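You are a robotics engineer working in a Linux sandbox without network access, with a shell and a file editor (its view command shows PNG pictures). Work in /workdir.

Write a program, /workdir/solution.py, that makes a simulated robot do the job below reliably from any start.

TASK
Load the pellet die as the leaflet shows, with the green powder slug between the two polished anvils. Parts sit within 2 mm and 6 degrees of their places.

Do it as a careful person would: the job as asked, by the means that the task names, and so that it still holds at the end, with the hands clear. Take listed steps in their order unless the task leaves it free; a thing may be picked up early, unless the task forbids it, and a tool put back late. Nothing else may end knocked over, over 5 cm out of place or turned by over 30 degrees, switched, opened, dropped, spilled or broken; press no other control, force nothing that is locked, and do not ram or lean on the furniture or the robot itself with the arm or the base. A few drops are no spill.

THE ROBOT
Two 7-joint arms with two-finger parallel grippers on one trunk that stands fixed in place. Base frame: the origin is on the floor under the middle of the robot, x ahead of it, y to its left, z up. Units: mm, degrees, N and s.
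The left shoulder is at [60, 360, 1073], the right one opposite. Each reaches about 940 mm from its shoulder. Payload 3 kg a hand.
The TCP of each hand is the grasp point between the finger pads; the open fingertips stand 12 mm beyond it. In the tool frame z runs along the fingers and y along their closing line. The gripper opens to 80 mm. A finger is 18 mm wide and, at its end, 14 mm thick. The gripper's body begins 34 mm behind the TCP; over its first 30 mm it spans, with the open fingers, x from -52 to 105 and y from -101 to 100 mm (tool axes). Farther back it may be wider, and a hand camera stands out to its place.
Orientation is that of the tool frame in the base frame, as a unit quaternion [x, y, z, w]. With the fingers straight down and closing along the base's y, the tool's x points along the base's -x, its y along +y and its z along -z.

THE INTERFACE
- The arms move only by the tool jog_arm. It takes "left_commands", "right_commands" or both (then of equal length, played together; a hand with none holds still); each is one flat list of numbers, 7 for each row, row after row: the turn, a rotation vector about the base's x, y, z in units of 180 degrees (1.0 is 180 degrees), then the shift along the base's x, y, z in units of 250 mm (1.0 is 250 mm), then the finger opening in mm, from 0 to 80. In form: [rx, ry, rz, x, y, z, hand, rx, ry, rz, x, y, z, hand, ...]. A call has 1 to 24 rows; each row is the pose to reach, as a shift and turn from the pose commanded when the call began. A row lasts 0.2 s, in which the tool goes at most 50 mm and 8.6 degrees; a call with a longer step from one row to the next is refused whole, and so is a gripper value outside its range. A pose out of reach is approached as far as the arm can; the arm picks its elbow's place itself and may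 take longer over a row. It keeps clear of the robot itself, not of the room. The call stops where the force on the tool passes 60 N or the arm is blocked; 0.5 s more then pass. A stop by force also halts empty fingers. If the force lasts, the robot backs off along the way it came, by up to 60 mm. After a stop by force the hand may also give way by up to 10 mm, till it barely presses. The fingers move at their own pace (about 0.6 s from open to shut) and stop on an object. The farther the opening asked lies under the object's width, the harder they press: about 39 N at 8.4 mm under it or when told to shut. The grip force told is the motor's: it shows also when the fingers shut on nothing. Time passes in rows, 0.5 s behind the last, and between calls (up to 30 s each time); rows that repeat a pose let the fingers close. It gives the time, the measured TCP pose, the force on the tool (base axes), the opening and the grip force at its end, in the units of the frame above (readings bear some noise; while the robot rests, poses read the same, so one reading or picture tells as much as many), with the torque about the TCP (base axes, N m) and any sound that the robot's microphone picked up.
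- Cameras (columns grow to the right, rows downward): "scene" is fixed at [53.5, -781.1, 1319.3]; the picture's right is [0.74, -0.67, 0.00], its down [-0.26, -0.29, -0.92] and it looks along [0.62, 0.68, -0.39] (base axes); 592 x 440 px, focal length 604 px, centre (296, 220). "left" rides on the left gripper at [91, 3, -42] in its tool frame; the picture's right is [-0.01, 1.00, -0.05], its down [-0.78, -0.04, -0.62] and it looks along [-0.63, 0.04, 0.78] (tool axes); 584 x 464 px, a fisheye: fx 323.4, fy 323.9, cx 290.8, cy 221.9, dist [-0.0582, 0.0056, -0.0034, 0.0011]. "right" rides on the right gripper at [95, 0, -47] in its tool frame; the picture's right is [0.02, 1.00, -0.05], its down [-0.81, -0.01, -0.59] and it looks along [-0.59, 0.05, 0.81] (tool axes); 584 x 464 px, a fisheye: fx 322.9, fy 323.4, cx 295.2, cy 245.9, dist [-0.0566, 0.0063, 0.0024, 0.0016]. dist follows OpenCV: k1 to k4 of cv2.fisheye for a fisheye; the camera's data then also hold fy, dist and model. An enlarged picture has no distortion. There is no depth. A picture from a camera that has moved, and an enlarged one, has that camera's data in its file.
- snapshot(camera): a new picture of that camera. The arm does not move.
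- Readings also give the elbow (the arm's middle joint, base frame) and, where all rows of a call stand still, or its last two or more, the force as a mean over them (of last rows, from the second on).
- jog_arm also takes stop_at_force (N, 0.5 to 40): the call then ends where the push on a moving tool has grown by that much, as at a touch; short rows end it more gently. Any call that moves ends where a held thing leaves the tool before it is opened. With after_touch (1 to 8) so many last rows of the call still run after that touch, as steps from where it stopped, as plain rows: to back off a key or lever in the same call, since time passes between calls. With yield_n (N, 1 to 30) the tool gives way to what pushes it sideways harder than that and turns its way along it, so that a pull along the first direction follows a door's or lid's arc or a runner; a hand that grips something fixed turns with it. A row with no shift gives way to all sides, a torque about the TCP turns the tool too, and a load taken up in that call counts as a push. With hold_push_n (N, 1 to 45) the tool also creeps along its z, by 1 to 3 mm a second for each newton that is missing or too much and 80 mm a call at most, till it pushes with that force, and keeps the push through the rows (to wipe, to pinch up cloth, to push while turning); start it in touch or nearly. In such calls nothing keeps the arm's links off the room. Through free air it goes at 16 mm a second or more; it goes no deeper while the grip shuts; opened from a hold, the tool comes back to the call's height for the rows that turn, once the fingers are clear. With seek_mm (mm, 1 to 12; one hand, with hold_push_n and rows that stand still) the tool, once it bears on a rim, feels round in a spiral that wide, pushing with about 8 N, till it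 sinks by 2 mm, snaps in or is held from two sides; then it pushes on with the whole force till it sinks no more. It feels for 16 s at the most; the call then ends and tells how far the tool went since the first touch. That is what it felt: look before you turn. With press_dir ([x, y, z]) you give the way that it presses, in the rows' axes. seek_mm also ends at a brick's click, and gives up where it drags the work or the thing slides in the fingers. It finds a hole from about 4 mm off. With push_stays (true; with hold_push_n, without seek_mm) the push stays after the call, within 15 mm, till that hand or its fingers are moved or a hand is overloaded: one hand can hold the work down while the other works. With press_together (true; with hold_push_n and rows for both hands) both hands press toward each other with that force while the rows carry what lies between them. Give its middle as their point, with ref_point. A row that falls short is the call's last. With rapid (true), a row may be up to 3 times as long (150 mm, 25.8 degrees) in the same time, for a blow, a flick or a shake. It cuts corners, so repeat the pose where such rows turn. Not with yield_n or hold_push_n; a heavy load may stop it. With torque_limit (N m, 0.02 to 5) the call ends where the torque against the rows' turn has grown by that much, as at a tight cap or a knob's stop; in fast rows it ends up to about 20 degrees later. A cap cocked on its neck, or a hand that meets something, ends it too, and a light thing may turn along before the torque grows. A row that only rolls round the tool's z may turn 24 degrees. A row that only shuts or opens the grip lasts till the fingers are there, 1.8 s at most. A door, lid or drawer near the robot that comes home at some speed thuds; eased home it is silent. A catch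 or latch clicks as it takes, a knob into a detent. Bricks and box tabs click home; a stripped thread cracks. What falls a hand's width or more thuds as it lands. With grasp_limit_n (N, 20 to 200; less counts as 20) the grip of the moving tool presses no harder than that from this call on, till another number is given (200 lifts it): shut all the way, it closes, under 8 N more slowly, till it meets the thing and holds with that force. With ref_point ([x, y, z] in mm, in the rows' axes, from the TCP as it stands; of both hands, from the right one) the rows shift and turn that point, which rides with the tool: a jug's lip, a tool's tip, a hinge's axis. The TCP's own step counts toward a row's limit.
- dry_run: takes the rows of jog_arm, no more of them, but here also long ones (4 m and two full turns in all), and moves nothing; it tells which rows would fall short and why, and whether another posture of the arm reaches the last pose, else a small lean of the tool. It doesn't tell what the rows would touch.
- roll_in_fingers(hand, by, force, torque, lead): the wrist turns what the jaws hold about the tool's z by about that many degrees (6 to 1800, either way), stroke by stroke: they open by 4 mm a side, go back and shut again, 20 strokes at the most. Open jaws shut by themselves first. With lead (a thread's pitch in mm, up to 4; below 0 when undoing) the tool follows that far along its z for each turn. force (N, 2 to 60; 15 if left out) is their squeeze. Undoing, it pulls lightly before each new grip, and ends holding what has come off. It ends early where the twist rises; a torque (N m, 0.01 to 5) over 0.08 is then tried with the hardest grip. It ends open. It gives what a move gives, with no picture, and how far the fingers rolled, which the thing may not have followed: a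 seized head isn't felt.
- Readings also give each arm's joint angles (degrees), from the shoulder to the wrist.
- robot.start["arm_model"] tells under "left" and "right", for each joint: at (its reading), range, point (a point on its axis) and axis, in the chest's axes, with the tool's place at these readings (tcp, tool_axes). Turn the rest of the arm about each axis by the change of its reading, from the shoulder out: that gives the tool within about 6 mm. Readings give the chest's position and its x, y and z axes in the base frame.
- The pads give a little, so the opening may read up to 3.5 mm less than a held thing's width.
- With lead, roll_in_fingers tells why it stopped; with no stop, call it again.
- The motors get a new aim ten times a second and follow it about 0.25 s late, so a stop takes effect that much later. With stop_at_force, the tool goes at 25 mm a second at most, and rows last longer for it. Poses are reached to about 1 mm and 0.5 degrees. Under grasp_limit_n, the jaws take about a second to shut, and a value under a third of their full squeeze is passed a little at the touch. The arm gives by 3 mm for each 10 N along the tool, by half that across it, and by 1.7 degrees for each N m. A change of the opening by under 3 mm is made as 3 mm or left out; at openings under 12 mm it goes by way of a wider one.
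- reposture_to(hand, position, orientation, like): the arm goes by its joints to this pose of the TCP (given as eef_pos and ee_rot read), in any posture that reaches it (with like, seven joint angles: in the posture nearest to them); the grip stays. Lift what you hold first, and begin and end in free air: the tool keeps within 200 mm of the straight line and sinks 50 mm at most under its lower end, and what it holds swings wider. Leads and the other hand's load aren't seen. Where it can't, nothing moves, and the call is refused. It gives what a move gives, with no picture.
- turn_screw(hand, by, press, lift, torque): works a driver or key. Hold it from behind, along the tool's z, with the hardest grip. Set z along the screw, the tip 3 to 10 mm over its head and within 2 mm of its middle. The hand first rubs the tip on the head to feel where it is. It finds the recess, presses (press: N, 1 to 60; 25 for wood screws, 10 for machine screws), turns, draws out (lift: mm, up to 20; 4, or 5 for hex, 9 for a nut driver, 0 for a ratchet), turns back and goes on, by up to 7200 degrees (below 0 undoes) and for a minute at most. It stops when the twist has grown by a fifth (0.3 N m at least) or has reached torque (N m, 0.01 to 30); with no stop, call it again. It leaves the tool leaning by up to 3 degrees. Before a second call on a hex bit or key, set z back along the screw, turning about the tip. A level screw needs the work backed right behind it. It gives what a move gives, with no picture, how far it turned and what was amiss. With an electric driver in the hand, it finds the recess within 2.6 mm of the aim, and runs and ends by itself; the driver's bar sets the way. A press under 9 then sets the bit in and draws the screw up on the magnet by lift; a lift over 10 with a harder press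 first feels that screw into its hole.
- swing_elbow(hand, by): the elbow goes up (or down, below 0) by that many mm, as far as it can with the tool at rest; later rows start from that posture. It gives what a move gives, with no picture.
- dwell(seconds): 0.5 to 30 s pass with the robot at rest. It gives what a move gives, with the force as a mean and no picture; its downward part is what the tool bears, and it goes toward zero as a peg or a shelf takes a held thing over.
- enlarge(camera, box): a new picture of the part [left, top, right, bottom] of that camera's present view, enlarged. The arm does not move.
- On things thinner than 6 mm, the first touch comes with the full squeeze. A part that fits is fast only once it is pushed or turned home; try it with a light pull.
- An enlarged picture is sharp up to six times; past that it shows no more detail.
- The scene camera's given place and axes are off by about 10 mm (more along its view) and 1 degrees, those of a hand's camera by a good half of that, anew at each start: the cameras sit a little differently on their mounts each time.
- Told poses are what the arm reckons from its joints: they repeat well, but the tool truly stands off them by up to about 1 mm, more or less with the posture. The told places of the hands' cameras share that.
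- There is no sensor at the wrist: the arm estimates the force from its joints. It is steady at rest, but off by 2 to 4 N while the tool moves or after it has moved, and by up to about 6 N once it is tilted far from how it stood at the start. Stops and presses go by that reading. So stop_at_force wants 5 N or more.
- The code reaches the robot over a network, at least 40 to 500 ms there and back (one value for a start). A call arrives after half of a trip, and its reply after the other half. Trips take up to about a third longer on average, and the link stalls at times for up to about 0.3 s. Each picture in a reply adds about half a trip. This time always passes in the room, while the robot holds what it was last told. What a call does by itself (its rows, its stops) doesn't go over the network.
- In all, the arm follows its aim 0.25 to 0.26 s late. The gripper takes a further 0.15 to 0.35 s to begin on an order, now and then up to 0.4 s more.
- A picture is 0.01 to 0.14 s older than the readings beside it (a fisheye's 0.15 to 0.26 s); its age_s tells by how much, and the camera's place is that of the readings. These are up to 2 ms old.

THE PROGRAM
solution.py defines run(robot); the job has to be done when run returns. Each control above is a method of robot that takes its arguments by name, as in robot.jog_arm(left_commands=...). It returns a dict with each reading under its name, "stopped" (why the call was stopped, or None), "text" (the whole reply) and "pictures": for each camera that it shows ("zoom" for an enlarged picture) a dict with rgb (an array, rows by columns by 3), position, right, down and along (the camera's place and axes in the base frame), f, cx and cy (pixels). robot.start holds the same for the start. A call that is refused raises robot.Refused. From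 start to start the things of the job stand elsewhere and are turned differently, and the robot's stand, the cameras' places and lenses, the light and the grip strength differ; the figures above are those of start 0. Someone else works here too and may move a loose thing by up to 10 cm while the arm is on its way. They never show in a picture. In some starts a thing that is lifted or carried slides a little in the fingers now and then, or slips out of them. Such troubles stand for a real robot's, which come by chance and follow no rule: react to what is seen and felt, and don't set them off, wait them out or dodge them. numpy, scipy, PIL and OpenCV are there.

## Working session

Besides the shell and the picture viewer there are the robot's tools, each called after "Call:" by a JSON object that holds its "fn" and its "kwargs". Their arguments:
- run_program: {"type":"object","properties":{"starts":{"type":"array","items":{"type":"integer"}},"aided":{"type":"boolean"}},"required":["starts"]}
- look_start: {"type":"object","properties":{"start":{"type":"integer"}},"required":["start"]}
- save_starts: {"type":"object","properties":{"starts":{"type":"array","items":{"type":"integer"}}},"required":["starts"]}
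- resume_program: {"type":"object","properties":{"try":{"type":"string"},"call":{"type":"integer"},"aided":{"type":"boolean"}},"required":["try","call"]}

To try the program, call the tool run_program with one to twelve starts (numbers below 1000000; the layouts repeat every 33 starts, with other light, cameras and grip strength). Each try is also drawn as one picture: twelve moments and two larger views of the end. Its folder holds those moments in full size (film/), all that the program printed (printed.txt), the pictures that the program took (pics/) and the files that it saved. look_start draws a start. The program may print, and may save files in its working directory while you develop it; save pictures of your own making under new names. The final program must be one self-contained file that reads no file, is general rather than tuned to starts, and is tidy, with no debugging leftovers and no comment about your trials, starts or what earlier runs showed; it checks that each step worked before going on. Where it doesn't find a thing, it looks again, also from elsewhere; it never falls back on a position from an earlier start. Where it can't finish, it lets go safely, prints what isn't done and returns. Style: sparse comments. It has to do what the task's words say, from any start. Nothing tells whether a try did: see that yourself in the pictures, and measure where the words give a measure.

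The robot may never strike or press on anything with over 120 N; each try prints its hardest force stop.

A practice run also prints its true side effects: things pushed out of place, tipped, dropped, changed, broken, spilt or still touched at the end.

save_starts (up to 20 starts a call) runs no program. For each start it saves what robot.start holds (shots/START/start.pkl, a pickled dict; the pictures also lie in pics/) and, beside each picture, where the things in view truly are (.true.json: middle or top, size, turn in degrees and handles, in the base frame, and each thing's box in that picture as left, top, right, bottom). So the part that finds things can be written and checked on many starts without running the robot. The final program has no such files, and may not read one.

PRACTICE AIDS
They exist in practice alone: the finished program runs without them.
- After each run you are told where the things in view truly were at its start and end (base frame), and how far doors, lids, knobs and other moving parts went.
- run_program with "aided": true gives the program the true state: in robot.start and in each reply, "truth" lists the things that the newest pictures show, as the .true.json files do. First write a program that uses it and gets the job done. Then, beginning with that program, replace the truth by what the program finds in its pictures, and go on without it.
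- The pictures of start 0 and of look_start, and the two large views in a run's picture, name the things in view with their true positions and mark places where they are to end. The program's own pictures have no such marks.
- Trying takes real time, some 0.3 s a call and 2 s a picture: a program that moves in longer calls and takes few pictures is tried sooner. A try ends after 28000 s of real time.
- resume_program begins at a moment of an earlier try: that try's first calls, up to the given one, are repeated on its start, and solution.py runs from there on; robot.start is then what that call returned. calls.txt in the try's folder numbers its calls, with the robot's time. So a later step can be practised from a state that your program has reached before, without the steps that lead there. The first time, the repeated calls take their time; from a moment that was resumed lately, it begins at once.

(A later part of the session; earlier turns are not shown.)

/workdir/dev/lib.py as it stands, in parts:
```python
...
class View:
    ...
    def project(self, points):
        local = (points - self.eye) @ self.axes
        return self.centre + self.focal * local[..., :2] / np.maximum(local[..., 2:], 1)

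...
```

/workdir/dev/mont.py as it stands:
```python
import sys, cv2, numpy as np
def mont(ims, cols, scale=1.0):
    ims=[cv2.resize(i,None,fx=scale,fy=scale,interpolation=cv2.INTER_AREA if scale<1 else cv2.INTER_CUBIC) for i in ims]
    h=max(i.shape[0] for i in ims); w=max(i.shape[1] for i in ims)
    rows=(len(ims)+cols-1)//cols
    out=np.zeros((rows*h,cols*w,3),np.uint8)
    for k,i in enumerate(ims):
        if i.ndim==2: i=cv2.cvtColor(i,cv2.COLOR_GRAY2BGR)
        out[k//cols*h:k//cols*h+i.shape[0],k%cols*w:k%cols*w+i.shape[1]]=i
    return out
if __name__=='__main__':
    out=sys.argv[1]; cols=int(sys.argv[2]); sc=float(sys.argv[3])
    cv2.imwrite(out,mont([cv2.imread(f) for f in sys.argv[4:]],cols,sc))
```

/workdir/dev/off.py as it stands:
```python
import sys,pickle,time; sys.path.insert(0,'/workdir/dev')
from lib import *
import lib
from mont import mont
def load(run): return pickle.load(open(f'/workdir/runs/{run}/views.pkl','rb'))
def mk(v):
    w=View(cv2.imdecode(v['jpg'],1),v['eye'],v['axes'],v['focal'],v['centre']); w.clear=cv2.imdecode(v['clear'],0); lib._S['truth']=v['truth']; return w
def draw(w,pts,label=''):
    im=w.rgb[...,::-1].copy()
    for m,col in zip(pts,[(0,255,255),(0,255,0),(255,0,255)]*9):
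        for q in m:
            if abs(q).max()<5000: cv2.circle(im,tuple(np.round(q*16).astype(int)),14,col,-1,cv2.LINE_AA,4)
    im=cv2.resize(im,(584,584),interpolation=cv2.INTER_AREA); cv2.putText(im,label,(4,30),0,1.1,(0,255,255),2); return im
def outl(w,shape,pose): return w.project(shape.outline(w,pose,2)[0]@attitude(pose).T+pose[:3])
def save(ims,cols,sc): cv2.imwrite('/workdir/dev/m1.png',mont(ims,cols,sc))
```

Call:
{"fn": "run_program", "kwargs": {"starts": [34,35,36,37,42,43], "aided": true}}

```text
start 34: the program ran to its end; ended at 170 s after 130 calls; force stops 0; side effects: none; picture: runs/052_start34/film.png
truly, at the start (base frame, mm): die foot middle [682.0, -168.0, 872.0], turned -14.0 degrees; large seal ring middle [687.0, 146.0, 877.0], turned -169.0 degrees; polished anvil middle [772.0, 0.0, 875.0], turned 179.0 degrees; die barrel middle [761.0, 171.0, 892.0], turned -177.0 degrees; green powder slug middle [681.0, -18.0, 873.0], turned 153.0 degrees; polished anvil middle [712.0, -74.0, 875.0], turned 157.0 degrees; long plunger middle [763.0, -76.0, 893.0], turned -144.0 degrees; small seal ring middle [692.0, 72.0, 877.0], turned 3.0 degrees; die leaflet middle [688.0, -484.0, 988.0], turned -94.0 degrees; die parts board middle [734.0, 48.0, 867.0], turned -87.0 degrees; balance power switch middle [888.0, 158.0, 906.0], turned to -7.0 degrees (shut -7.0, open 7.0); balance tare button middle [891.0, 16.0, 907.0], slid to -0.0 (shut 0.0, open 3.0); hot plate stirrer speed dial middle [905.0, -235.0, 913.0], turned to 22.0 degrees (shut 0.0, open 240.0); glass rod middle [859.0, -151.0, 859.0], turned -92.0 degrees; hot plate stirrer power switch middle [908.0, -183.0, 905.0], turned to -7.0 degrees (shut -7.0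, open 7.0); hot plate stirrer heat dial middle [909.0, -131.0, 913.0], turned to 82.8 degrees (shut 0.0, open 240.0)
truly, at the end (base frame, mm): die foot middle [682.0, -168.0, 872.0], turned -14.0 degrees; large seal ring middle [687.0, 146.0, 877.0], turned -169.0 degrees; polished anvil middle [751.0, -78.0, 877.0], turned 77.0 degrees; die barrel middle [759.0, 171.0, 892.0], turned -177.0 degrees; green powder slug middle [681.0, -84.0, 873.0], turned 152.0 degrees; polished anvil middle [715.0, -76.0, 875.0], turned 155.0 degrees; long plunger middle [729.0, -137.0, 882.0], turned -75.0 degrees; small seal ring middle [692.0, 72.0, 877.0], turned 3.0 degrees; die parts board middle [734.0, 48.0, 867.0], turned -87.0 degrees; glass rod middle [859.0, -151.0, 859.0], turned -92.0 degrees; hot plate stirrer heat dial middle [909.0, -131.0, 913.0], turned to 82.8 degrees (shut 0.0, open 240.0); balance tare button middle [891.0, 16.0, 907.0], slid to -0.0 (shut 0.0, open 3.0); hot plate stirrer power switch middle [908.0, -183.0, 905.0], turned to -7.0 degrees (shut -7.0, open 7.0); hot plate stirrer speed dial middle [905.0, -235.0, 913.0], turned to 22.0 degrees (shut 0.0, open 240.0); balance power switch middle [888.0, 158.0, 906.0], turned to -7.0 degrees (shut -7.0, open 7.0); die leaflet middle [688.0, -484.0, 988.0], turned -94.0 degrees
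truly, parts that move: balance power switch turns from -7 (shut) to 7 (open) degrees: -7 at the start, -7 to -7 on the way, -7 at the end; balance tare button slides from 0 (shut) to 3 (open) mm: -0 at the start, -0 to -0 on the way, -0 at the end; hot plate stirrer speed dial turns from 0 (shut) to 240 (open) degrees: 22 at the start, 22 to 22 on the way, 22 at the end; hot plate stirrer power switch turns from -7 (shut) to 7 (open) degrees: -7 at the start, -7 to -7 on the way, -7 at the end; hot plate stirrer heat dial turns from 0 (shut) to 240 (open) degrees: 82.8 at the start, 82.8 to 82.8 on the way, 82.8 at the end; balance pan slides from -1 (shut) to 6 (open) mm: 0 at the start, 0 to 0 on the way, 0 at the end; main bench first top drawer slides from 0 (shut) to 370 (open) mm: 28.3 at the start, 28.3 to 28.3 on the way, 28.3 at the end

start 35: the program ran to its end; ended at 186 s after 122 calls; force stops 0; side effects: die slug was dropped, not set down; picture: runs/052_start35/film.png
truly, at the start (base frame, mm): die foot middle [706.0, -221.0, 860.0], turned 143.0 degrees; large seal ring middle [710.0, 159.0, 864.0], turned -2.0 degrees; polished anvil middle [681.0, 35.0, 862.0], turned 156.0 degrees; die barrel middle [790.0, 159.0, 878.0], turned 3.0 degrees; green powder slug middle [678.0, -48.0, 860.0], turned -68.0 degrees; polished anvil middle [784.0, 26.0, 862.0], turned 152.0 degrees; long plunger middle [747.0, -56.0, 879.0], turned 133.0 degrees; small seal ring middle [698.0, 81.0, 864.0], turned 171.0 degrees; die leaflet middle [662.0, -489.0, 978.0], turned -95.0 degrees; die parts board middle [735.0, 46.0, 855.0], turned -99.0 degrees; balance power switch middle [952.0, 126.0, 892.0], turned to -7.0 degrees (shut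 -7.0, open 7.0); balance tare button middle [939.0, -5.0, 892.0], slid to -0.0 (shut 0.0, open 3.0); chalk suspension tube middle [862.0, -350.0, 897.0], turned -97.0 degrees
truly, at the end (base frame, mm): die foot middle [706.0, -221.0, 860.0], turned 143.0 degrees; large seal ring middle [710.0, 159.0, 864.0], turned -4.0 degrees; polished anvil middle [719.0, -25.0, 862.0], turned 155.0 degrees; die barrel middle [735.0, 20.0, 878.0], turned 3.0 degrees; green powder slug middle [700.0, -140.0, 851.0], turned -68.0 degrees; polished anvil middle [752.0, -79.0, 862.0], turned 98.0 degrees; long plunger middle [758.0, -141.0, 855.0], turned 40.0 degrees; small seal ring middle [698.0, 81.0, 864.0], turned 171.0 degrees; die parts board middle [735.0, 46.0, 855.0], turned -99.0 degrees; glass rod middle [849.0, -161.0, 849.0], turned -97.0 degrees; hot plate stirrer heat dial middle [905.0, -147.0, 900.0], turned to 107.9 degrees (shut 0.0, open 240.0); hot plate stirrer power switch middle [901.0, -197.0, 892.0], turned to -7.0 degrees (shut -7.0, open 7.0); hot plate stirrer speed dial middle [894.0, -246.0, 900.0], turned to 6.0 degrees (shut 0.0, open 240.0); balance tare button middle [939.0, -5.0, 892.0], slid to -0.0 (shut 0.0, open 3.0); chalk suspension tube middle [862.0, -350.0, 897.0], turned -97.0 degrees; die leaflet middle [662.0, -489.0, 978.0], turned -95.0 degrees
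truly, parts that move: balance power switch turns from -7 (shut) to 7 (open) degrees: -7 at the start, -7 to -7 on the way, -7 at the end; balance tare button slides from 0 (shut) to 3 (open) mm: -0 at the start, -0 to -0 on the way, -0 at the end; hot plate stirrer heat dial turns from 0 (shut) to 240 (open) degrees: 107.9 at the start, 107.9 to 107.9 on the way, 107.9 at the end; hot plate stirrer power switch turns from -7 (shut) to 7 (open) degrees: -7 at the start, -7 to -7 on the way, -7 at the end; balance pan slides from -1 (shut) to 6 (open) mm: -0 at the start, -0 to -0 on the way, -0 at the end; hot plate stirrer speed dial turns from 0 (shut) to 240 (open) degrees: 6 at the start, 6 to 6 on the way, 6 at the end; main bench first top drawer slides from 0 (shut) to 370 (open) mm: 0 at the start, 0 to 0 on the way, 0 at the end

start 36: the program ran to its end; ended at 165 s after 125 calls; force stops 0; side effects: none; picture: runs/052_start36/film.png
truly, at the start (base frame, mm): die foot middle [749.0, -226.0, 867.0], turned -104.0 degrees; large seal ring middle [724.0, 97.0, 870.0], turned -151.0 degrees; polished anvil middle [714.0, -28.0, 868.0], turned -149.0 degrees; die barrel middle [794.0, 76.0, 885.0], turned 122.0 degrees; green powder slug middle [793.0, -60.0, 866.0], turned -47.0 degrees; polished anvil middle [731.0, -122.0, 868.0], turned -105.0 degrees; long plunger middle [788.0, -118.0, 886.0], turned 112.0 degrees; small seal ring middle [720.0, 16.0, 870.0], turned 4.0 degrees; die parts board middle [761.0, -13.0, 860.0], turned -91.0 degrees; die leaflet middle [781.0, -523.0, 983.0], turned -91.0 degrees
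truly, at the end (base frame, mm): die foot middle [749.0, -228.0, 867.0], turned -104.0 degrees; large seal ring middle [724.0, 97.0, 870.0], turned -151.0 degrees; polished anvil middle [721.0, -112.0, 868.0], turned -145.0 degrees; die barrel middle [755.0, -148.0, 885.0], turned 68.0 degrees; green powder slug middle [785.0, -108.0, 866.0], turned -75.0 degrees; polished anvil middle [719.0, -133.0, 868.0], turned -122.0 degrees; long plunger middle [778.0, -228.0, 882.0], turned -174.0 degrees; small seal ring middle [720.0, 16.0, 870.0], turned 4.0 degrees; die parts board middle [761.0, -13.0, 860.0], turned -91.0 degrees; glass rod middle [929.0, -177.0, 854.0], turned -91.0 degrees; hot plate stirrer heat dial middle [979.0, -156.0, 907.0], turned to 81.5 degrees (shut 0.0, open 240.0); hot plate stirrer power switch middle [979.0, -208.0, 900.0], turned to -7.0 degrees (shut -7.0, open 7.0); hot plate stirrer speed dial middle [977.0, -260.0, 907.0], turned to 222.1 degrees (shut 0.0, open 240.0); balance tare button middle [997.0, -17.0, 901.0], slid to -0.0 (shut 0.0, open 3.0); chalk suspension tube middle [960.0, -367.0, 900.0], turned -91.0 degrees; die leaflet middle [781.0, -523.0, 983.0], turned -91.0 degrees
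truly, parts that move: balance tare button slides from 0 (shut) to 3 (open) mm: -0 at the start, -0 to -0 on the way, -0 at the end; hot plate stirrer heat dial turns from 0 (shut) to 240 (open) degrees: 81.5 at the start, 81.5 to 81.5 on the way, 81.5 at the end; balance power switch turns from -7 (shut) to 7 (open) degrees: -7 at the start, -7 to -7 on the way, -7 at the end; hot plate stirrer power switch turns from -7 (shut) to 7 (open) degrees: -7 at the start, -7 to -7 on the way, -7 at the end; hot plate stirrer speed dial turns from 0 (shut) to 240 (open) degrees: 222.1 at the start, 222.1 to 222.1 on the way, 222.1 at the end; main bench first top drawer slides from 0 (shut) to 370 (open) mm: 0 at the start, 0 to 0 on the way, 0 at the end

start 37: the program ran to its end; ended at 151 s after 120 calls; force stops 0; side effects: none; picture: runs/052_start37/film.png
truly, at the start (base frame, mm): die foot middle [653.0, -202.0, 867.0], turned -56.0 degrees; large seal ring middle [693.0, 114.0, 873.0], turned -179.0 degrees; polished anvil middle [666.0, -34.0, 870.0], turned 47.0 degrees; die barrel middle [761.0, 116.0, 885.0], turned -152.0 degrees; green powder slug middle [783.0, -21.0, 868.0], turned 165.0 degrees; polished anvil middle [683.0, -77.0, 870.0], turned -13.0 degrees; long plunger middle [749.0, -85.0, 886.0], turned 162.0 degrees; small seal ring middle [690.0, 34.0, 873.0], turned -2.0 degrees; die leaflet middle [625.0, -514.0, 985.0], turned -97.0 degrees; chalk suspension tube middle [830.0, -462.0, 906.0], turned -97.0 degrees; chalk suspension tube middle [839.0, -384.0, 906.0], turned -97.0 degrees; settled oxide tube middle [820.0, -539.0, 906.0], turned -97.0 degrees; yellow tube rack middle [827.0, -481.0, 877.0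], turned -97.0 degrees; wax tube middle [816.0, -577.0, 906.0], turned -97.0 degrees; hot plate stirrer speed dial middle [867.0, -285.0, 908.0], turned to 156.2 degrees (shut 0.0, open 240.0); glass rod middle [826.0, -199.0, 856.0], turned -97.0 degrees
truly, at the end (base frame, mm): die foot middle [654.0, -207.0, 867.0], turned -68.0 degrees; large seal ring middle [693.0, 114.0, 873.0], turned 178.0 degrees; polished anvil middle [666.0, -33.0, 870.0], turned 47.0 degrees; die barrel middle [666.0, -113.0, 885.0], turned -163.0 degrees; green powder slug middle [745.0, -66.0, 868.0], turned 162.0 degrees; polished anvil middle [662.0, -153.0, 860.0], turned -36.0 degrees; long plunger middle [702.0, -165.0, 862.0], turned 120.0 degrees; small seal ring middle [690.0, 35.0, 873.0], turned -2.0 degrees; die parts board middle [730.0, 3.0, 863.0], turned -92.0 degrees; glass rod middle [826.0, -199.0, 856.0], turned -97.0 degrees; hot plate stirrer heat dial middle [879.0, -184.0, 908.0], turned to 190.1 degrees (shut 0.0, open 240.0); hot plate stirrer power switch middle [874.0, -235.0, 901.0], turned to -7.0 degrees (shut -7.0, open 7.0); hot plate stirrer speed dial middle [867.0, -285.0, 908.0], turned to 156.2 degrees (shut 0.0, open 240.0); balance tare button middle [918.0, -42.0, 899.0], slid to -0.0 (shut 0.0, open 3.0); chalk suspension tube middle [839.0, -384.0, 906.0], turned -97.0 degrees; die leaflet middle [625.0, -514.0, 985.0], turned -97.0 degrees
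truly, parts that move: hot plate stirrer speed dial turns from 0 (shut) to 240 (open) degrees: 156.2 at the start, 156.2 to 156.2 on the way, 156.2 at the end; balance tare button slides from 0 (shut) to 3 (open) mm: -0 at the start, -0 to -0 on the way, -0 at the end; hot plate stirrer heat dial turns from 0 (shut) to 240 (open) degrees: 190.1 at the start, 190.1 to 190.1 on the way, 190.1 at the end; balance power switch turns from -7 (shut) to 7 (open) degrees: -7 at the start, -7 to -7 on the way, -7 at the end; hot plate stirrer power switch turns from -7 (shut) to 7 (open) degrees: -7 at the start, -7 to -7 on the way, -7 at the end; balance pan slides from -1 (shut) to 6 (open) mm: -0 at the start, -0 to -0 on the way, -0 at the end; main bench first top drawer slides from 0 (shut) to 370 (open) mm: 0 at the start, 0 to 0 on the way, 0 at the end

start 42: the program ran to its end; ended at 143 s after 121 calls; force stops 0; side effects: die anvil was dropped, not set down; picture: runs/052_start42/film.png
truly, at the start (base frame, mm): die foot middle [621.0, -174.0, 868.0], turned 130.0 degrees; large seal ring middle [652.0, 180.0, 873.0], turned 174.0 degrees; polished anvil middle [618.0, 32.0, 870.0], turned -126.0 degrees; die barrel middle [717.0, 155.0, 887.0], turned -137.0 degrees; green powder slug middle [705.0, 49.0, 868.0], turned 14.0 degrees; polished anvil middle [637.0, -25.0, 870.0], turned 162.0 degrees; long plunger middle [717.0, -24.0, 888.0], turned 69.0 degrees; small seal ring middle [642.0, 103.0, 873.0], turned -4.0 degrees; die parts board middle [682.0, 70.0, 863.0], turned -97.0 degrees; die leaflet middle [669.0, -470.0, 984.0], turned -95.0 degrees; balance power switch middle [934.0, 152.0, 900.0], turned to -7.0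 degrees (shut -7.0, open 7.0); balance tare button middle [920.0, 17.0, 900.0], slid to -0.0 (shut 0.0, open 3.0); chalk suspension tube middle [850.0, -326.0, 904.0], turned -96.0 degrees; chalk suspension tube middle [841.0, -401.0, 904.0], turned -96.0 degrees
truly, at the end (base frame, mm): die foot middle [621.0, -174.0, 868.0], turned 130.0 degrees; large seal ring middle [652.0, 180.0, 873.0], turned 174.0 degrees; polished anvil middle [623.0, -50.0, 870.0], turned -123.0 degrees; die barrel middle [717.0, 155.0, 887.0], turned -137.0 degrees; green powder slug middle [664.0, -61.0, 868.0], turned 20.0 degrees; polished anvil middle [654.0, -86.0, 862.0], turned 173.0 degrees; long plunger middle [683.0, -66.0, 872.0], turned 161.0 degrees; small seal ring middle [642.0, 103.0, 873.0], turned -4.0 degrees; die parts board middle [682.0, 70.0, 863.0], turned -97.0 degrees; glass rod middle [836.0, -138.0, 855.0], turned -96.0 degrees; hot plate stirrer heat dial middle [890.0, -123.0, 907.0], turned to 82.9 degrees (shut 0.0, open 240.0); hot plate stirrer power switch middle [886.0, -174.0, 899.0], turned to -7.0 degrees (shut -7.0, open 7.0); hot plate stirrer speed dial middle [879.0, -224.0, 907.0], turned to 178.1 degrees (shut 0.0, open 240.0); balance tare button middle [920.0, 17.0, 900.0], slid to -0.0 (shut 0.0, open 3.0); chalk suspension tube middle [850.0, -326.0, 904.0], turned -96.0 degrees; die leaflet middle [669.0, -470.0, 984.0], turned -95.0 degrees
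truly, parts that move: balance power switch turns from -7 (shut) to 7 (open) degrees: -7 at the start, -7 to -7 on the way, -7 at the end; balance tare button slides from 0 (shut) to 3 (open) mm: -0 at the start, -0 to -0 on the way, -0 at the end; hot plate stirrer heat dial turns from 0 (shut) to 240 (open) degrees: 82.9 at the start, 82.9 to 82.9 on the way, 82.9 at the end; hot plate stirrer power switch turns from -7 (shut) to 7 (open) degrees: -7 at the start, -7 to -7 on the way, -7 at the end; hot plate stirrer speed dial turns from 0 (shut) to 240 (open) degrees: 178.1 at the start, 178.1 to 178.1 on the way, 178.1 at the end; main bench first top drawer slides from 0 (shut) to 370 (open) mm: 0 at the start, 0 to 0 on the way, 0 at the end; balance pan slides from -1 (shut) to 6 (open) mm: 0 at the start, 0 to 0 on the way, 0 at the end

start 43: the program ran to its end; ended at 174 s after 118 calls; force stops 0; side effects: die barrel was dropped, not set down; picture: runs/052_start43/film.png
truly, at the start (base frame, mm): die foot middle [743.0, 30.0, 870.0], turned -32.0 degrees; large seal ring middle [698.0, 351.0, 876.0], turned -170.0 degrees; polished anvil middle [713.0, 191.0, 873.0], turned 136.0 degrees; die barrel middle [766.0, 384.0, 890.0], turned 7.0 degrees; green powder slug middle [736.0, 151.0, 871.0], turned -165.0 degrees; polished anvil middle [797.0, 242.0, 873.0], turned -71.0 degrees; long plunger middle [803.0, 168.0, 891.0], turned -43.0 degrees; small seal ring middle [716.0, 271.0, 876.0], turned 175.0 degrees; die leaflet middle [800.0, -284.0, 987.0], turned -84.0 degrees; die parts board middle [757.0, 248.0, 866.0], turned -78.0 degrees
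truly, at the end (base frame, mm): die foot middle [743.0, 30.0, 870.0], turned -32.0 degrees; large seal ring middle [698.0, 351.0, 876.0], turned -170.0 degrees; polished anvil middle [713.0, 191.0, 873.0], turned 136.0 degrees; die barrel middle [749.0, 165.0, 890.0], turned 4.0 degrees; green powder slug middle [737.0, 96.0, 871.0], turned -166.0 degrees; polished anvil middle [762.0, 107.0, 873.0], turned -72.0 degrees; long plunger middle [847.0, 89.0, 870.0], turned 19.0 degrees; small seal ring middle [716.0, 271.0, 876.0], turned 175.0 degrees; die parts board middle [757.0, 248.0, 866.0], turned -78.0 degrees; hot plate stirrer heat dial middle [944.0, 107.0, 914.0], turned to 98.6 degrees (shut 0.0, open 240.0); glass rod middle [905.0, 77.0, 857.0], turned -83.0 degrees; hot plate stirrer power switch middle [952.0, 52.0, 906.0], turned to -7.0 degrees (shut -7.0, open 7.0); hot plate stirrer speed dial middle [957.0, -3.0, 914.0], turned to 66.4 degrees (shut 0.0, open 240.0); balance tare button middle [958.0, 250.0, 901.0], slid to -0.0 (shut 0.0, open 3.0); chalk suspension tube middle [962.0, -111.0, 902.0], turned -83.0 degrees; balance power switch middle [941.0, 378.0, 900.0], turned to -7.0 degrees (shut -7.0, open 7.0)
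truly, parts that move: balance tare button slides from 0 (shut) to 3 (open) mm: -0 at the start, -0 to -0 on the way, -0 at the end; hot plate stirrer heat dial turns from 0 (shut) to 240 (open) degrees: 98.6 at the start, 98.6 to 98.6 on the way, 98.6 at the end; balance power switch turns from -7 (shut) to 7 (open) degrees: -7 at the start, -7 to -7 on the way, -7 at the end; hot plate stirrer power switch turns from -7 (shut) to 7 (open) degrees: -7 at the start, -7 to -7 on the way, -7 at the end; hot plate stirrer speed dial turns from 0 (shut) to 240 (open) degrees: 66.4 at the start, 66.4 to 66.4 on the way, 66.4 at the end; balance pan slides from -1 (shut) to 6 (open) mm: -0 at the start, -0 to -0 on the way, -0 at the end; main bench first top drawer slides from 0 (shut) to 370 (open) mm: 0 at the start, 0 to 0 on the way, 0 at the end
```

```bash
cd /workdir; grep -h " X " runs/052_*/out.txt | cut -d' ' -f4-; cat > dev/t12.py <<'E'
from off import *
import glob
ims=[]
for d in sorted(glob.glob('/workdir/runs/052_*')):
    v=load(d.split('/')[-1])[-1]; w=mk(v); b=pickle.load(open(d+'/bench.pkl','rb')); c=w.project(.6*b['die'][:3]+.4*b['board']).astype(int)
    ims.append(cv2.resize(w.rgb[c[1]-190:c[1]+190,c[0]-140:c[0]+140,::-1],None,fx=1.5,fy=1.5))
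save(ims,3,1)
E
cd dev; python3 t12.py
```

```text
plunger 1 8 [[[55.9 68.2 26.7] 0 False]]
anvil 0 7 [[[91.9 177.2 19.7] 0 True] [[34.9 102.2 19.7] 0 True]]
slug 1 9 [[[0.9 93.2 17.7] 0 True]]
anvil 3 11 [[[70.9 99.2 21.7] 90 True] [[34.9 101.2 19.7] 0 True]]
barrel 1 17 [[[78.9 348.2 36.7] 0 True]]
plunger 3 13 [[[47.0 73.1 11.0] 90 False]]
setback the anvil is not where it was seen
slug 6 10 [[[-11.0 74.1 7.0] 0 False]]
anvil 7 17 [[[8.0 189.1 18.0] 0 True] [[41.0 135.1 18.0] 0 True]]
barrel 6 9 [[[24.0 234.1 34.0] 0 True]]
plunger 5 8 [[[14.6 28.9 48.5] 0 False]]
anvil 1 6 [[[-25.4 195.9 18.5] 0 True] [[-5.4 73.9 18.5] 0 True]]
slug 3 11 [[[28.6 86.9 16.5] 0 True]]
anvil 3 11 [[[-12.4 93.9 18.5] 0 True] [[-5.4 72.9 18.5] 0 True]]
barrel 12 15 [[[15.6 75.9 35.5] 0 True]]
plunger 1 9 [[[51.3 42.8 10.3] 90 False]]
anvil 3 6 [[[20.3 173.8 18.3] 0 True] [[17.3 54.8 8.3] 0 False]]
slug 1 12 [[[99.3 140.8 16.3] 0 True]]
setback the anvil is out of reach
barrel 9 14 [[[20.3 94.8 33.3] 0 True]]
plunger 5 10 [[[55.5 101.8 20.5] 89 True]]
anvil 4 7 [[[-8.5 199.8 18.5] 0 True] [[27.5 81.8 10.5] 90 False]]
slug 4 12 [[[37.5 107.8 16.5] 0 True]]
anvil 2 11 [[[-3.5 117.8 18.5] 0 True] [[27.5 81.8 10.5] 90 False]]
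barrel 0 16 [[[90.5 322.8 35.5] 0 True]]
plunger 1 9 [[[109.4 66.2 15.3] 105 False]]
anvil 0 9 [[[-24.6 168.2 18.3] 0 True] [[59.4 219.2 18.3] 0 True]]
slug 4 8 [[[-0.6 73.2 16.3] 0 True]]
anvil 5 12 [[[-24.6 168.2 18.3] 0 True] [[24.4 84.2 18.3] 0 True]]
barrel 6 17 [[[11.4 142.2 35.3] 0 True]]
```

View /workdir/dev/m1.png

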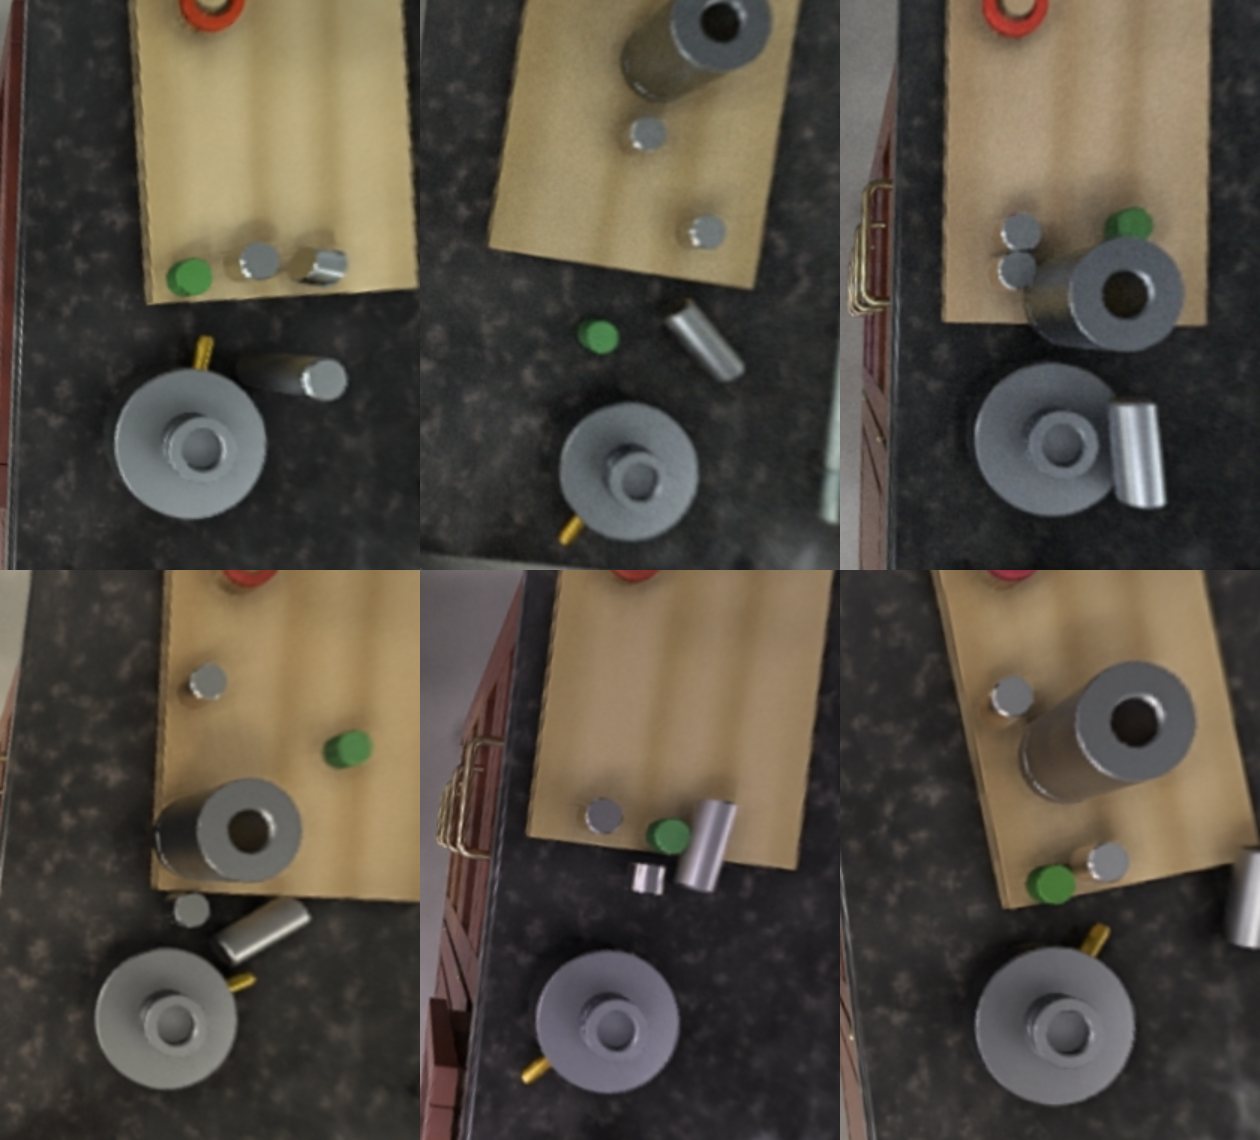

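```bash
cd /workdir && wc -l dev/src/*.py && cat dev/src/a_head.py dev/src/b_vision.py
```

```text
  150 dev/src/a_head.py
  216 dev/src/b_vision.py
  215 dev/src/c_arm.py
  276 dev/src/d_bench.py
  600 dev/src/e_job.py
   40 dev/src/shim.py
 1497 total
"""Loads the pellet die: large ring, anvil, barrel, slug, anvil, plunger, small ring.

A hand pose is [x, y, z, yaw, lean, roll]: yaw is the bearing of the camera's side and lean raises
that side. A part pose is the middle of its underside and its tilts about the base's x and y.
"""
import contextlib
import functools
import itertools
from collections import namedtuple

import cv2
import numpy as np
from scipy.optimize import least_squares
from scipy.spatial.transform import Rotation

UP = np.array([0., 0., 1.])
RISE = np.array([0., 0., 1., 0., 0., 0.])


def pin(radius, height, chamfer):
    return [(0, 0), (radius - chamfer, 0), (radius, chamfer), (radius, height - chamfer),
            (radius - chamfer, height), (0, height)]


def ring(inner, outer):
    return [(inner + 1.4, 0), (outer - 1.5, 0), (outer, 1.45), (outer, 3.55),
            (outer - 1.5, 5), (inner + 1.4, 5), (inner, 3.6), (inner, 1.4)]


# Outlines as (radius, height) at nominal size; their common scale is measured.
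PROFILES = {
    'foot': [(0, 0), (39, 0), (40, 1), (40, 19), (39, 20), (17, 20), (17, 25.4), (16.5, 26), (17, 26.5),
             (17, 30.5), (16.5, 31), (11.15, 31), (10.2, 30.1), (10.2, 26.9), (11.1, 26), (0, 26)],
    'small ring': ring(10.25, 17),
    'slug': pin(9.6, 12, .8),
    'barrel': [(17.5, 0), (24.6, 0), (25, .4), (25, 6), (24.6, 6.4), (25, 6.8), (25, 47.5), (24.5, 48),
               (11.4, 48), (10.25, 46.8), (10.25, 6), (17.5, 6)],
    'large ring': ring(17.25, 24),
    'plunger': pin(9.95, 50, 1.2),
    'anvil': pin(9.95, 16, .85),
}
RADIUS = {name: max(r for r, _ in profile) for name, profile in PROFILES.items()}
HEIGHT = {name: max(z for _, z in profile) for name, profile in PROFILES.items()}
COLOUR = {'small ring': 'red', 'slug': 'green', 'large ring': 'dark'}
RINGS = ('large ring', 'small ring')
RING_WALL = 6.75
WALL_OPENING = 3
# From this tilt on, one side of the large ring stands clear of its post.
TIPPED = 4.5

# Heights of the part's underside over the foot's: when looked at, at first touch, when let go and
# when seated. tips is the height of the fingertips over the part's underside.
Step = namedtuple('Step', 'name hover entry release seat tips')
STEPS = (
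    Step('large ring', 58, 31, 28.8, 20, 1.6),
    Step('anvil', 56, 31, 26.3, 25.9, 7),
    Step('barrel', 92, 42, 24.4, 24.2, 28),
    Step('slug', 96, 72.2, 68.7, 41.4, 4.8),
    Step('anvil', 96, 72.2, 66, 53.2, 7.6),
    Step('plunger', 100, 72.2, 69, 68.7, 30),
    Step('small ring', 136, 118.7, 84, 72.3, .6),
)

BENCH_GUESS = 850
BOARD_SIZE = np.array([300., 150.])
BOARD_THICKNESS = 10
PEDESTAL_HEIGHT = 8
POST_HEIGHT = 12
LEAFLET_DEPTH = 193
LEAFLET_TOP = np.array([186., 0., 265.])

# Straight edges of one shut finger, in tool axes.
FINGER_EDGES = np.array([
    [(8.48, 9.54, 10.9), (8.92, 9.38, -5.5)], [(9.2, 8.06, -5.84), (-9.2, 8.06, -5.84)],
    [(8.82, 14.24, 9.19), (8.65, 14.42, -5.31)], [(8.78, 15.59, -5.63), (10.43, 25.41, -22.85)],
    [(-9.2, 8.06, -5.84), (-10.41, 17.18, -21.75)], [(7.03, -.09, 11.09), (6.32, 14.05, 11.69)],
    [(-8.72, 0, -5.36), (-8.92, 9.38, -5.5)], [(8.72, 0, -5.36), (8.92, 9.38, -5.5)]])
# Boxes (low corner, high corner) in tool axes, mirrored in y.
FINGER_BOXES = np.array([
    [(-9, 0, 4), (9, 16, 12)], [(-9, 0, -6), (9, 19, 4)], [(-10.5, 0, -34), (10.5, 26.5, -6)]])
HAND_BOXES = np.array([
    [(-32, -104, -100), (32, 104, -34)], [(-53, -18, -87), (-30, 18, -43)],
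    [(70, -24, -66), (112, 24, -23)], [(30, -14, -112), (95, 14, -50)],
    [(-46, -46, -160), (46, 46, -100)], [(0, -85, -145), (85, 85, -110)]], float)
# The wrist's boxes have their x toward the shoulder.
WRIST_BOXES = np.array([[(-52, -55, -265), (150, 55, -150)], [(35, -125, -265), (260, 125, -155)]], float)
WRIST_BACK, WRIST_ASIDE, ARM_LENGTH = 207, 88, 719
LEANS = (0, -8, 10, -15, 18, 25, 32)


class Setback(Exception):
    """A step went wrong in a way that a new look and a new try may mend."""


def unit(vectors):
    return vectors / np.maximum(np.linalg.norm(vectors, axis=-1, keepdims=True), 1e-9)


def heading(degrees):
    angle = np.radians(degrees)
    return np.stack([np.cos(angle), np.sin(angle), 0 * angle], -1)


def bearing(vectors):
    return np.degrees(np.arctan2(vectors[..., 1], vectors[..., 0]))


def apart(points, other):
    return np.linalg.norm(points[..., :2] - other[..., :2], axis=-1)


def wrapped(degrees, period=360):
    return (degrees + period / 2) % period - period / 2


def circle(radius, height, count):
    return radius * heading(np.arange(count) * 360 / count) + height * UP


def grid(spans, step):
    axes = [step * np.arange(-int(span / step), int(span / step) + 1) for span in spans]
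    return np.stack(np.meshgrid(*axes, indexing='ij'), -1).reshape(-1, len(spans))


def corners(box):
    return np.array(list(itertools.product(*np.transpose(box))))


def orientation(poses):
    angles = np.asarray(poses)[..., 3:] * [1, -1, 1] + [0, 0, 180]
    turns = Rotation.from_euler('ZYX', angles.reshape(-1, 3), degrees=True)
    return turns.as_matrix().reshape(angles.shape + (3,))


def attitude(pose):
    return cv2.Rodrigues(np.radians([pose[3], pose[4], 0.]))[0]


def upright(position):
    return np.r_[position[:3], 0., 0.]


def tilt(pose):
    return np.hypot(pose[3], pose[4])


def downhill(pose):
    return unit(np.array([pose[4], -pose[3], 0.]))


class View:
    """A picture without distortion, with its camera's place in the base frame."""

    def __init__(self, rgb, eye, axes, focal, centre):
        self.rgb, self.eye, self.axes, self.focal, self.centre = rgb, eye, axes, focal, centre
        self.clear = np.zeros(rgb.shape[:2], np.uint8)
        self.clear[4:-4, 4:-4] = 1
        self.tensors = {}

    def project(self, points):
        local = (points - self.eye) @ self.axes
        return self.centre + self.focal * local[..., :2] / np.maximum(local[..., 2:], 1)

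    def pixel_size(self, point):
        return (point[:3] - self.eye) @ self.axes[:, 2] / self.focal

    def hide(self, points):
        cv2.fillConvexPoly(self.clear, cv2.convexHull(self.project(points).astype(np.int32)), 0)

    @staticmethod
    def sample(image, pixels):
        table = np.clip(pixels, -9, 9999).astype(np.float32).reshape(-1, pixels.shape[-2], 2)
        return cv2.remap(image, table, None, cv2.INTER_LINEAR).reshape(pixels.shape[:-1] + image.shape[2:])

    def colours(self):
        smooth = cv2.GaussianBlur(self.rgb, (0, 0), 1).astype(np.float32)
        grey, log = smooth.mean(2), np.log(smooth + 4)
        lit = (self.clear > 0) & (grey >= np.percentile(grey[self.clear > 0], 30))
        red, yellow = (d - np.median(d[lit]) for d in (log[..., 0] - log[..., 1], log[..., 1] - log[..., 2]))
        bright = grey > .4 * np.percentile(grey[lit], 85)
        wood = bright & (red + yellow > .17) & (red > .02) & (red < .28) & (yellow > red - .03) & (yellow < .7)
        masks = {'wood': wood, 'red': (red > .35) & (red > yellow), 'green': (red < -.25) & (red + yellow < .4),
                 'dark': ~bright & (abs(red) < .25), 'steel': (red + yellow < .17) & (abs(red) < .25)}
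        return dict({name: mask.astype(np.float32) for name, mask in masks.items()}, grey=grey, log=log)

    def normals(self, points, tangents):
        pixels = self.project(points)
        return pixels, unit(self.project(points + .1 * tangents) - pixels)[..., ::-1] * [-1, 1]

    def edges(self, pixels, normals, blur):
        """The contrast across and along the expected edges."""
        if blur not in self.tensors:
            smooth = cv2.GaussianBlur(self.rgb.astype(np.float32), (0, 0), blur)
            gx, gy = (cv2.Sobel(smooth, cv2.CV_32F, a, 1 - a, scale=blur / 8) for a in (1, 0))
            total = np.ones((1, 3), np.float32)
            self.tensors[blur] = cv2.merge([cv2.transform(p, total) for p in (gx * gx, gx * gy, gy * gy)])
        xx, xy, yy = np.moveaxis(self.sample(self.tensors[blur], pixels), -1, 0)
        nx, ny = np.moveaxis(normals.astype(np.float32), -1, 0)
        across = nx * nx * xx + 2 * nx * ny * xy + ny * ny * yy
        return np.sqrt(abs(across)), np.sqrt(abs(xx + yy - across))

    def match(self, points, tangents, shifts, blur):
        """For each shift of the points, their summed edge evidence and how many of them are in sight."""
        normals, sums = self.normals(points, tangents)[1], []
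        for part in np.array_split(shifts, len(shifts) // 2000 + 1):
            pixels = self.project(points + part[:, None])
            across, along = self.edges(pixels, normals, blur)
            edge, seen = np.maximum(across - 1.5 * along, 0), self.sample(self.clear, pixels)
            sums.append([(seen * edge / (edge + 4)).sum(1), seen.sum(1)])
        return np.concatenate(sums, 1)

    def snap(self, points, tangents, reach):
        """Which points are in sight, which have an edge within reach (pixels), and those edges."""
        pixels, normals = self.normals(points, tangents)
        steps = np.arange(-np.ceil(reach) - 1, np.ceil(reach) + 2)
        across, along = self.edges(pixels[:, None] + steps[:, None] * normals[:, None], normals[:, None], 1)
        mid = across[:, 1:-1]
        peaks = (mid >= across[:, :-2]) & (mid > across[:, 2:]) & (mid > 2) & (mid > 2 * along[:, 1:-1])
        best = (peaks * np.sqrt(mid) * np.exp(-(steps[1:-1] / reach) ** 2)).argmax(1)
        before, peak, after = (across[np.arange(len(best)), best + i] for i in range(3))
        offset = steps[best + 1] + .5 * (before - after) / np.minimum(before - 2 * peak + after, -1e-6)
        seen = self.sample(self.clear, pixels) > 0
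        found = seen & peaks.any(1)
        return seen, found, (pixels + offset[:, None] * normals)[found], normals[found]


def mounted(picture, mount):
    """The camera's eye and axes, corrected by the mount's shift and turn."""
    axes = Rotation.from_matrix(np.stack([picture[key] for key in ('right', 'down', 'along')], 1)).as_matrix()
    return picture['position'] + axes @ mount[:3], axes @ cv2.Rodrigues(np.radians(mount[3:]))[0]


def fisheye(lens, rays):
    radial = np.hypot(rays[..., 0], rays[..., 1]) + 1e-9
    angle = np.arctan2(radial, rays[..., 2])
    bent = angle * np.polyval([*lens['dist'][::-1], 1], angle * angle) / radial
    return rays[..., :2] * bent[..., None] * [lens['f'], lens['fy']] + [lens['cx'], lens['cy']]


def best_fit(fits):
    return max(fits, key=lambda fit: fit[1])


@functools.lru_cache(None)
def section(layers):
    """The filled half section of a stack, in tenths of a millimetre."""
    image = np.zeros((1400, 500), np.uint8)
    for name, height in layers:
        polygon = np.round((np.array(PROFILES[name]) + [0, height + 5]) * 160).astype(np.int32)
        cv2.fillPoly(image, [polygon], 1, shift=4)
    return cv2.erode(image, np.ones((3, 3), np.uint8))


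class Shape:
    """A stack of (name, height) layers; those before `first` only hide the others."""

    def __init__(self, layers, scale, first=0):
        self.layers, self.scale, self.first = tuple(layers), scale, first

    def outline(self, view, pose, spacing):
        """Points and tangents of the edges that the view can see, in the shape's own axes."""
        eye = (view.eye - pose[:3]) @ attitude(pose) / self.scale
        points, tangents = [], []
        for name, height in self.layers[self.first:]:
            profile = PROFILES[name]
            for (r, z), (next_r, next_z) in zip(profile, profile[1:] + profile[:1]):
                if r > 0:
                    points.append(circle(r, height + z, int(2 * np.pi * r / spacing)))
                    tangents.append(np.cross(UP, points[-1]) / r)
                if 0 < r == next_r and next_z - z > 3:
                    for side in np.degrees(np.arccos(r / max(r, np.hypot(*eye[:2])))) * np.array([-1, 1]):
                        levels = height + np.arange(z + 1, next_z - .9, spacing / 2)
                        points.append(r * heading(bearing(eye) + side) + levels[:, None] * UP)
                        tangents.append(np.tile(UP, (len(levels), 1)))
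        points, tangents = np.concatenate(points), np.concatenate(tangents)
        rays = points[:, None] + np.r_[.3:3:.3, 3:20, 20:130:3][:, None] * unit(eye - points)[:, None]
        column = np.clip(np.round(np.hypot(rays[..., 0], rays[..., 1]) * 10), 0, 499).astype(int)
        row = np.clip(np.round((rays[..., 2] + 5) * 10), 0, 1399).astype(int)
        free = ~section(self.layers)[row, column].any(1)
        free[0] |= not free.any()
        return points[free] * self.scale, tangents[free]

    def search(self, views, pose, shifts, blur, spacing=3):
        """The best of the shifted poses and its score from 0 to 1."""
        turn, sums, count = attitude(pose), 0, 0
        for view in views:
            points, tangents = self.outline(view, pose, spacing)
            sums = sums + view.match(points @ turn.T + pose[:3], tangents @ turn.T, shifts, blur)
            count += len(points)
        scores = sums[0] / np.maximum(sums[1], .4 * count)
        return pose + np.r_[shifts[scores.argmax()], 0, 0], scores.max()

    def fit(self, views, pose, rise=.6, tip=.01, stretch=1e-5, reaches=(3, 2, 1.5)):
        """The refined pose and the share of the outline that has an edge.

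        rise, tip and stretch tell how far the height, the tilt and the scale may well be off.
        """
        prior, slack = np.r_[pose, 1.], np.array([20, 20, rise, tip, tip, stretch])
        state, share = prior.copy(), 0
        for reach in reaches:
            turn, matches, seen_count = attitude(state), [], 0
            for view in views:
                points, tangents = self.outline(view, state, 1.2)
                seen, found, edge, normals = view.snap(state[5] * points @ turn.T + state[:3],
                                                       tangents @ turn.T, reach)
                matches.append((view, points[found], edge, normals))
                seen_count += max(seen.sum(), .3 * len(seen))
            count = sum(len(match[1]) for match in matches)
            share = count / seen_count
            if count < 12:
                return pose, 0

            def errors(x):
                turned = attitude(x).T * x[5]
                gaps = np.concatenate([((v.project(p @ turned + x[:3]) - e) * n).sum(1) for v, p, e, n in matches])
                soft = np.sign(gaps) * np.sqrt(np.log1p((4 * gaps / reach) ** 2))
                return np.r_[soft * np.sqrt(12 / count), (x - prior) / slack]
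            state = state + least_squares(lambda d: errors(state + d), np.zeros(6), method='lm', max_nfev=80).x
        if stretch > 1e-3:
            self.scale *= state[5]
        return state[:5], share

    def locate(self, view, pose, span, rise=.6):
        """Finds the shape in one view, within span of the pose and at about its height."""
        pixel = view.pixel_size(pose)
        coarse, _ = self.search([view], pose, grid((span, span, 0), 3 * pixel), 2.5)
        ray = unit(coarse[:3] - view.eye)
        depths = grid((2.5 * rise / abs(ray[2]),), 5 * pixel) * ray
        fine, _ = self.search([view], coarse, (grid((9 * pixel, 9 * pixel, 0), pixel)[:, None] + depths).reshape(-1, 3), 1)
        return self.fit([view], fine, rise)

    def silhouette_scores(self, view, poses, margin):
        """How well a ring at each pose has its colour inside its outline and another one outside."""
        name = self.layers[-1][0]
        profile = np.array(PROFILES[name]) * self.scale
        turns = Rotation.from_rotvec(np.c_[poses[:, 3:], 0 * poses[:, 0]], degrees=True).as_matrix()
        eyes = (view.eye - poses[:, None, :3]) @ turns
        radial = np.tile(circle(1, 0, 30), (2, 1))
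        toward = np.stack(np.broadcast_arrays((eyes * radial).sum(-1), eyes[..., 2]), -1) - profile.mean(0)
        normals = unit(toward[..., ::-1]) * np.repeat([[1, -1], [-1, 1]], 30, 0)
        rim = profile[(normals @ profile.T).argmax(-1)] + margin * np.array([-normals, normals])
        points = (rim[..., :1] * radial + rim[..., 1:] * UP) @ turns.swapaxes(1, 2) + poses[:, None, :3]
        pixels = view.project(points)
        shades = view.sample(view.colours['log'], pixels)
        step = np.linalg.norm(shades[0] - shades[1], axis=-1)
        inside, outside = view.sample(view.colours[COLOUR[name]], pixels)
        seen = view.sample(view.clear, pixels).all(0) & (unit(eyes)[..., 2] > .17)
        return (seen * inside * (1 - outside / 2) * step / (step + .2)).sum(1) / np.maximum(seen.sum(1), 40)

    def locate_ring(self, view, pose, span, rise):
        """Finds a ring that may lie or hang askew, by breeding the best of many guesses."""
        chance, basis, ray = np.random.default_rng(0), np.eye(5), pose[:3] - view.eye
        basis[2, :3] = ray / ray[2]
        bounds = np.array([span, span, rise, 36, 36])
        offsets = chance.uniform(-1, 1, (8000, 5)) * bounds
        for margin in (3, 3, 2.5, 2, 1.6, 1.3, 1, .8, .6, .5, .4, .3, .3):
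            scores = self.silhouette_scores(view, upright(pose) + offsets @ basis, margin)
            best = offsets[np.argsort(scores - .001 * tilt(offsets.T))[-40:]]
            mixes = best[chance.integers(40, size=(3, 500))]
            jitter = chance.normal(0, .15 * margin, (500, 5)) * [1, 1, 2, 4, 4]
            offsets = np.clip(mixes[0] + .5 * (mixes[1] - mixes[2]) + jitter, -bounds, bounds)
        guesses = upright(pose) + best[-10:].mean(0) @ basis, self.locate(view, upright(pose), span, 1.5)[0]
        return best_fit(self.fit([view], guess, 3, 10, reaches=(2.5, 2)) for guess in guesses)
```

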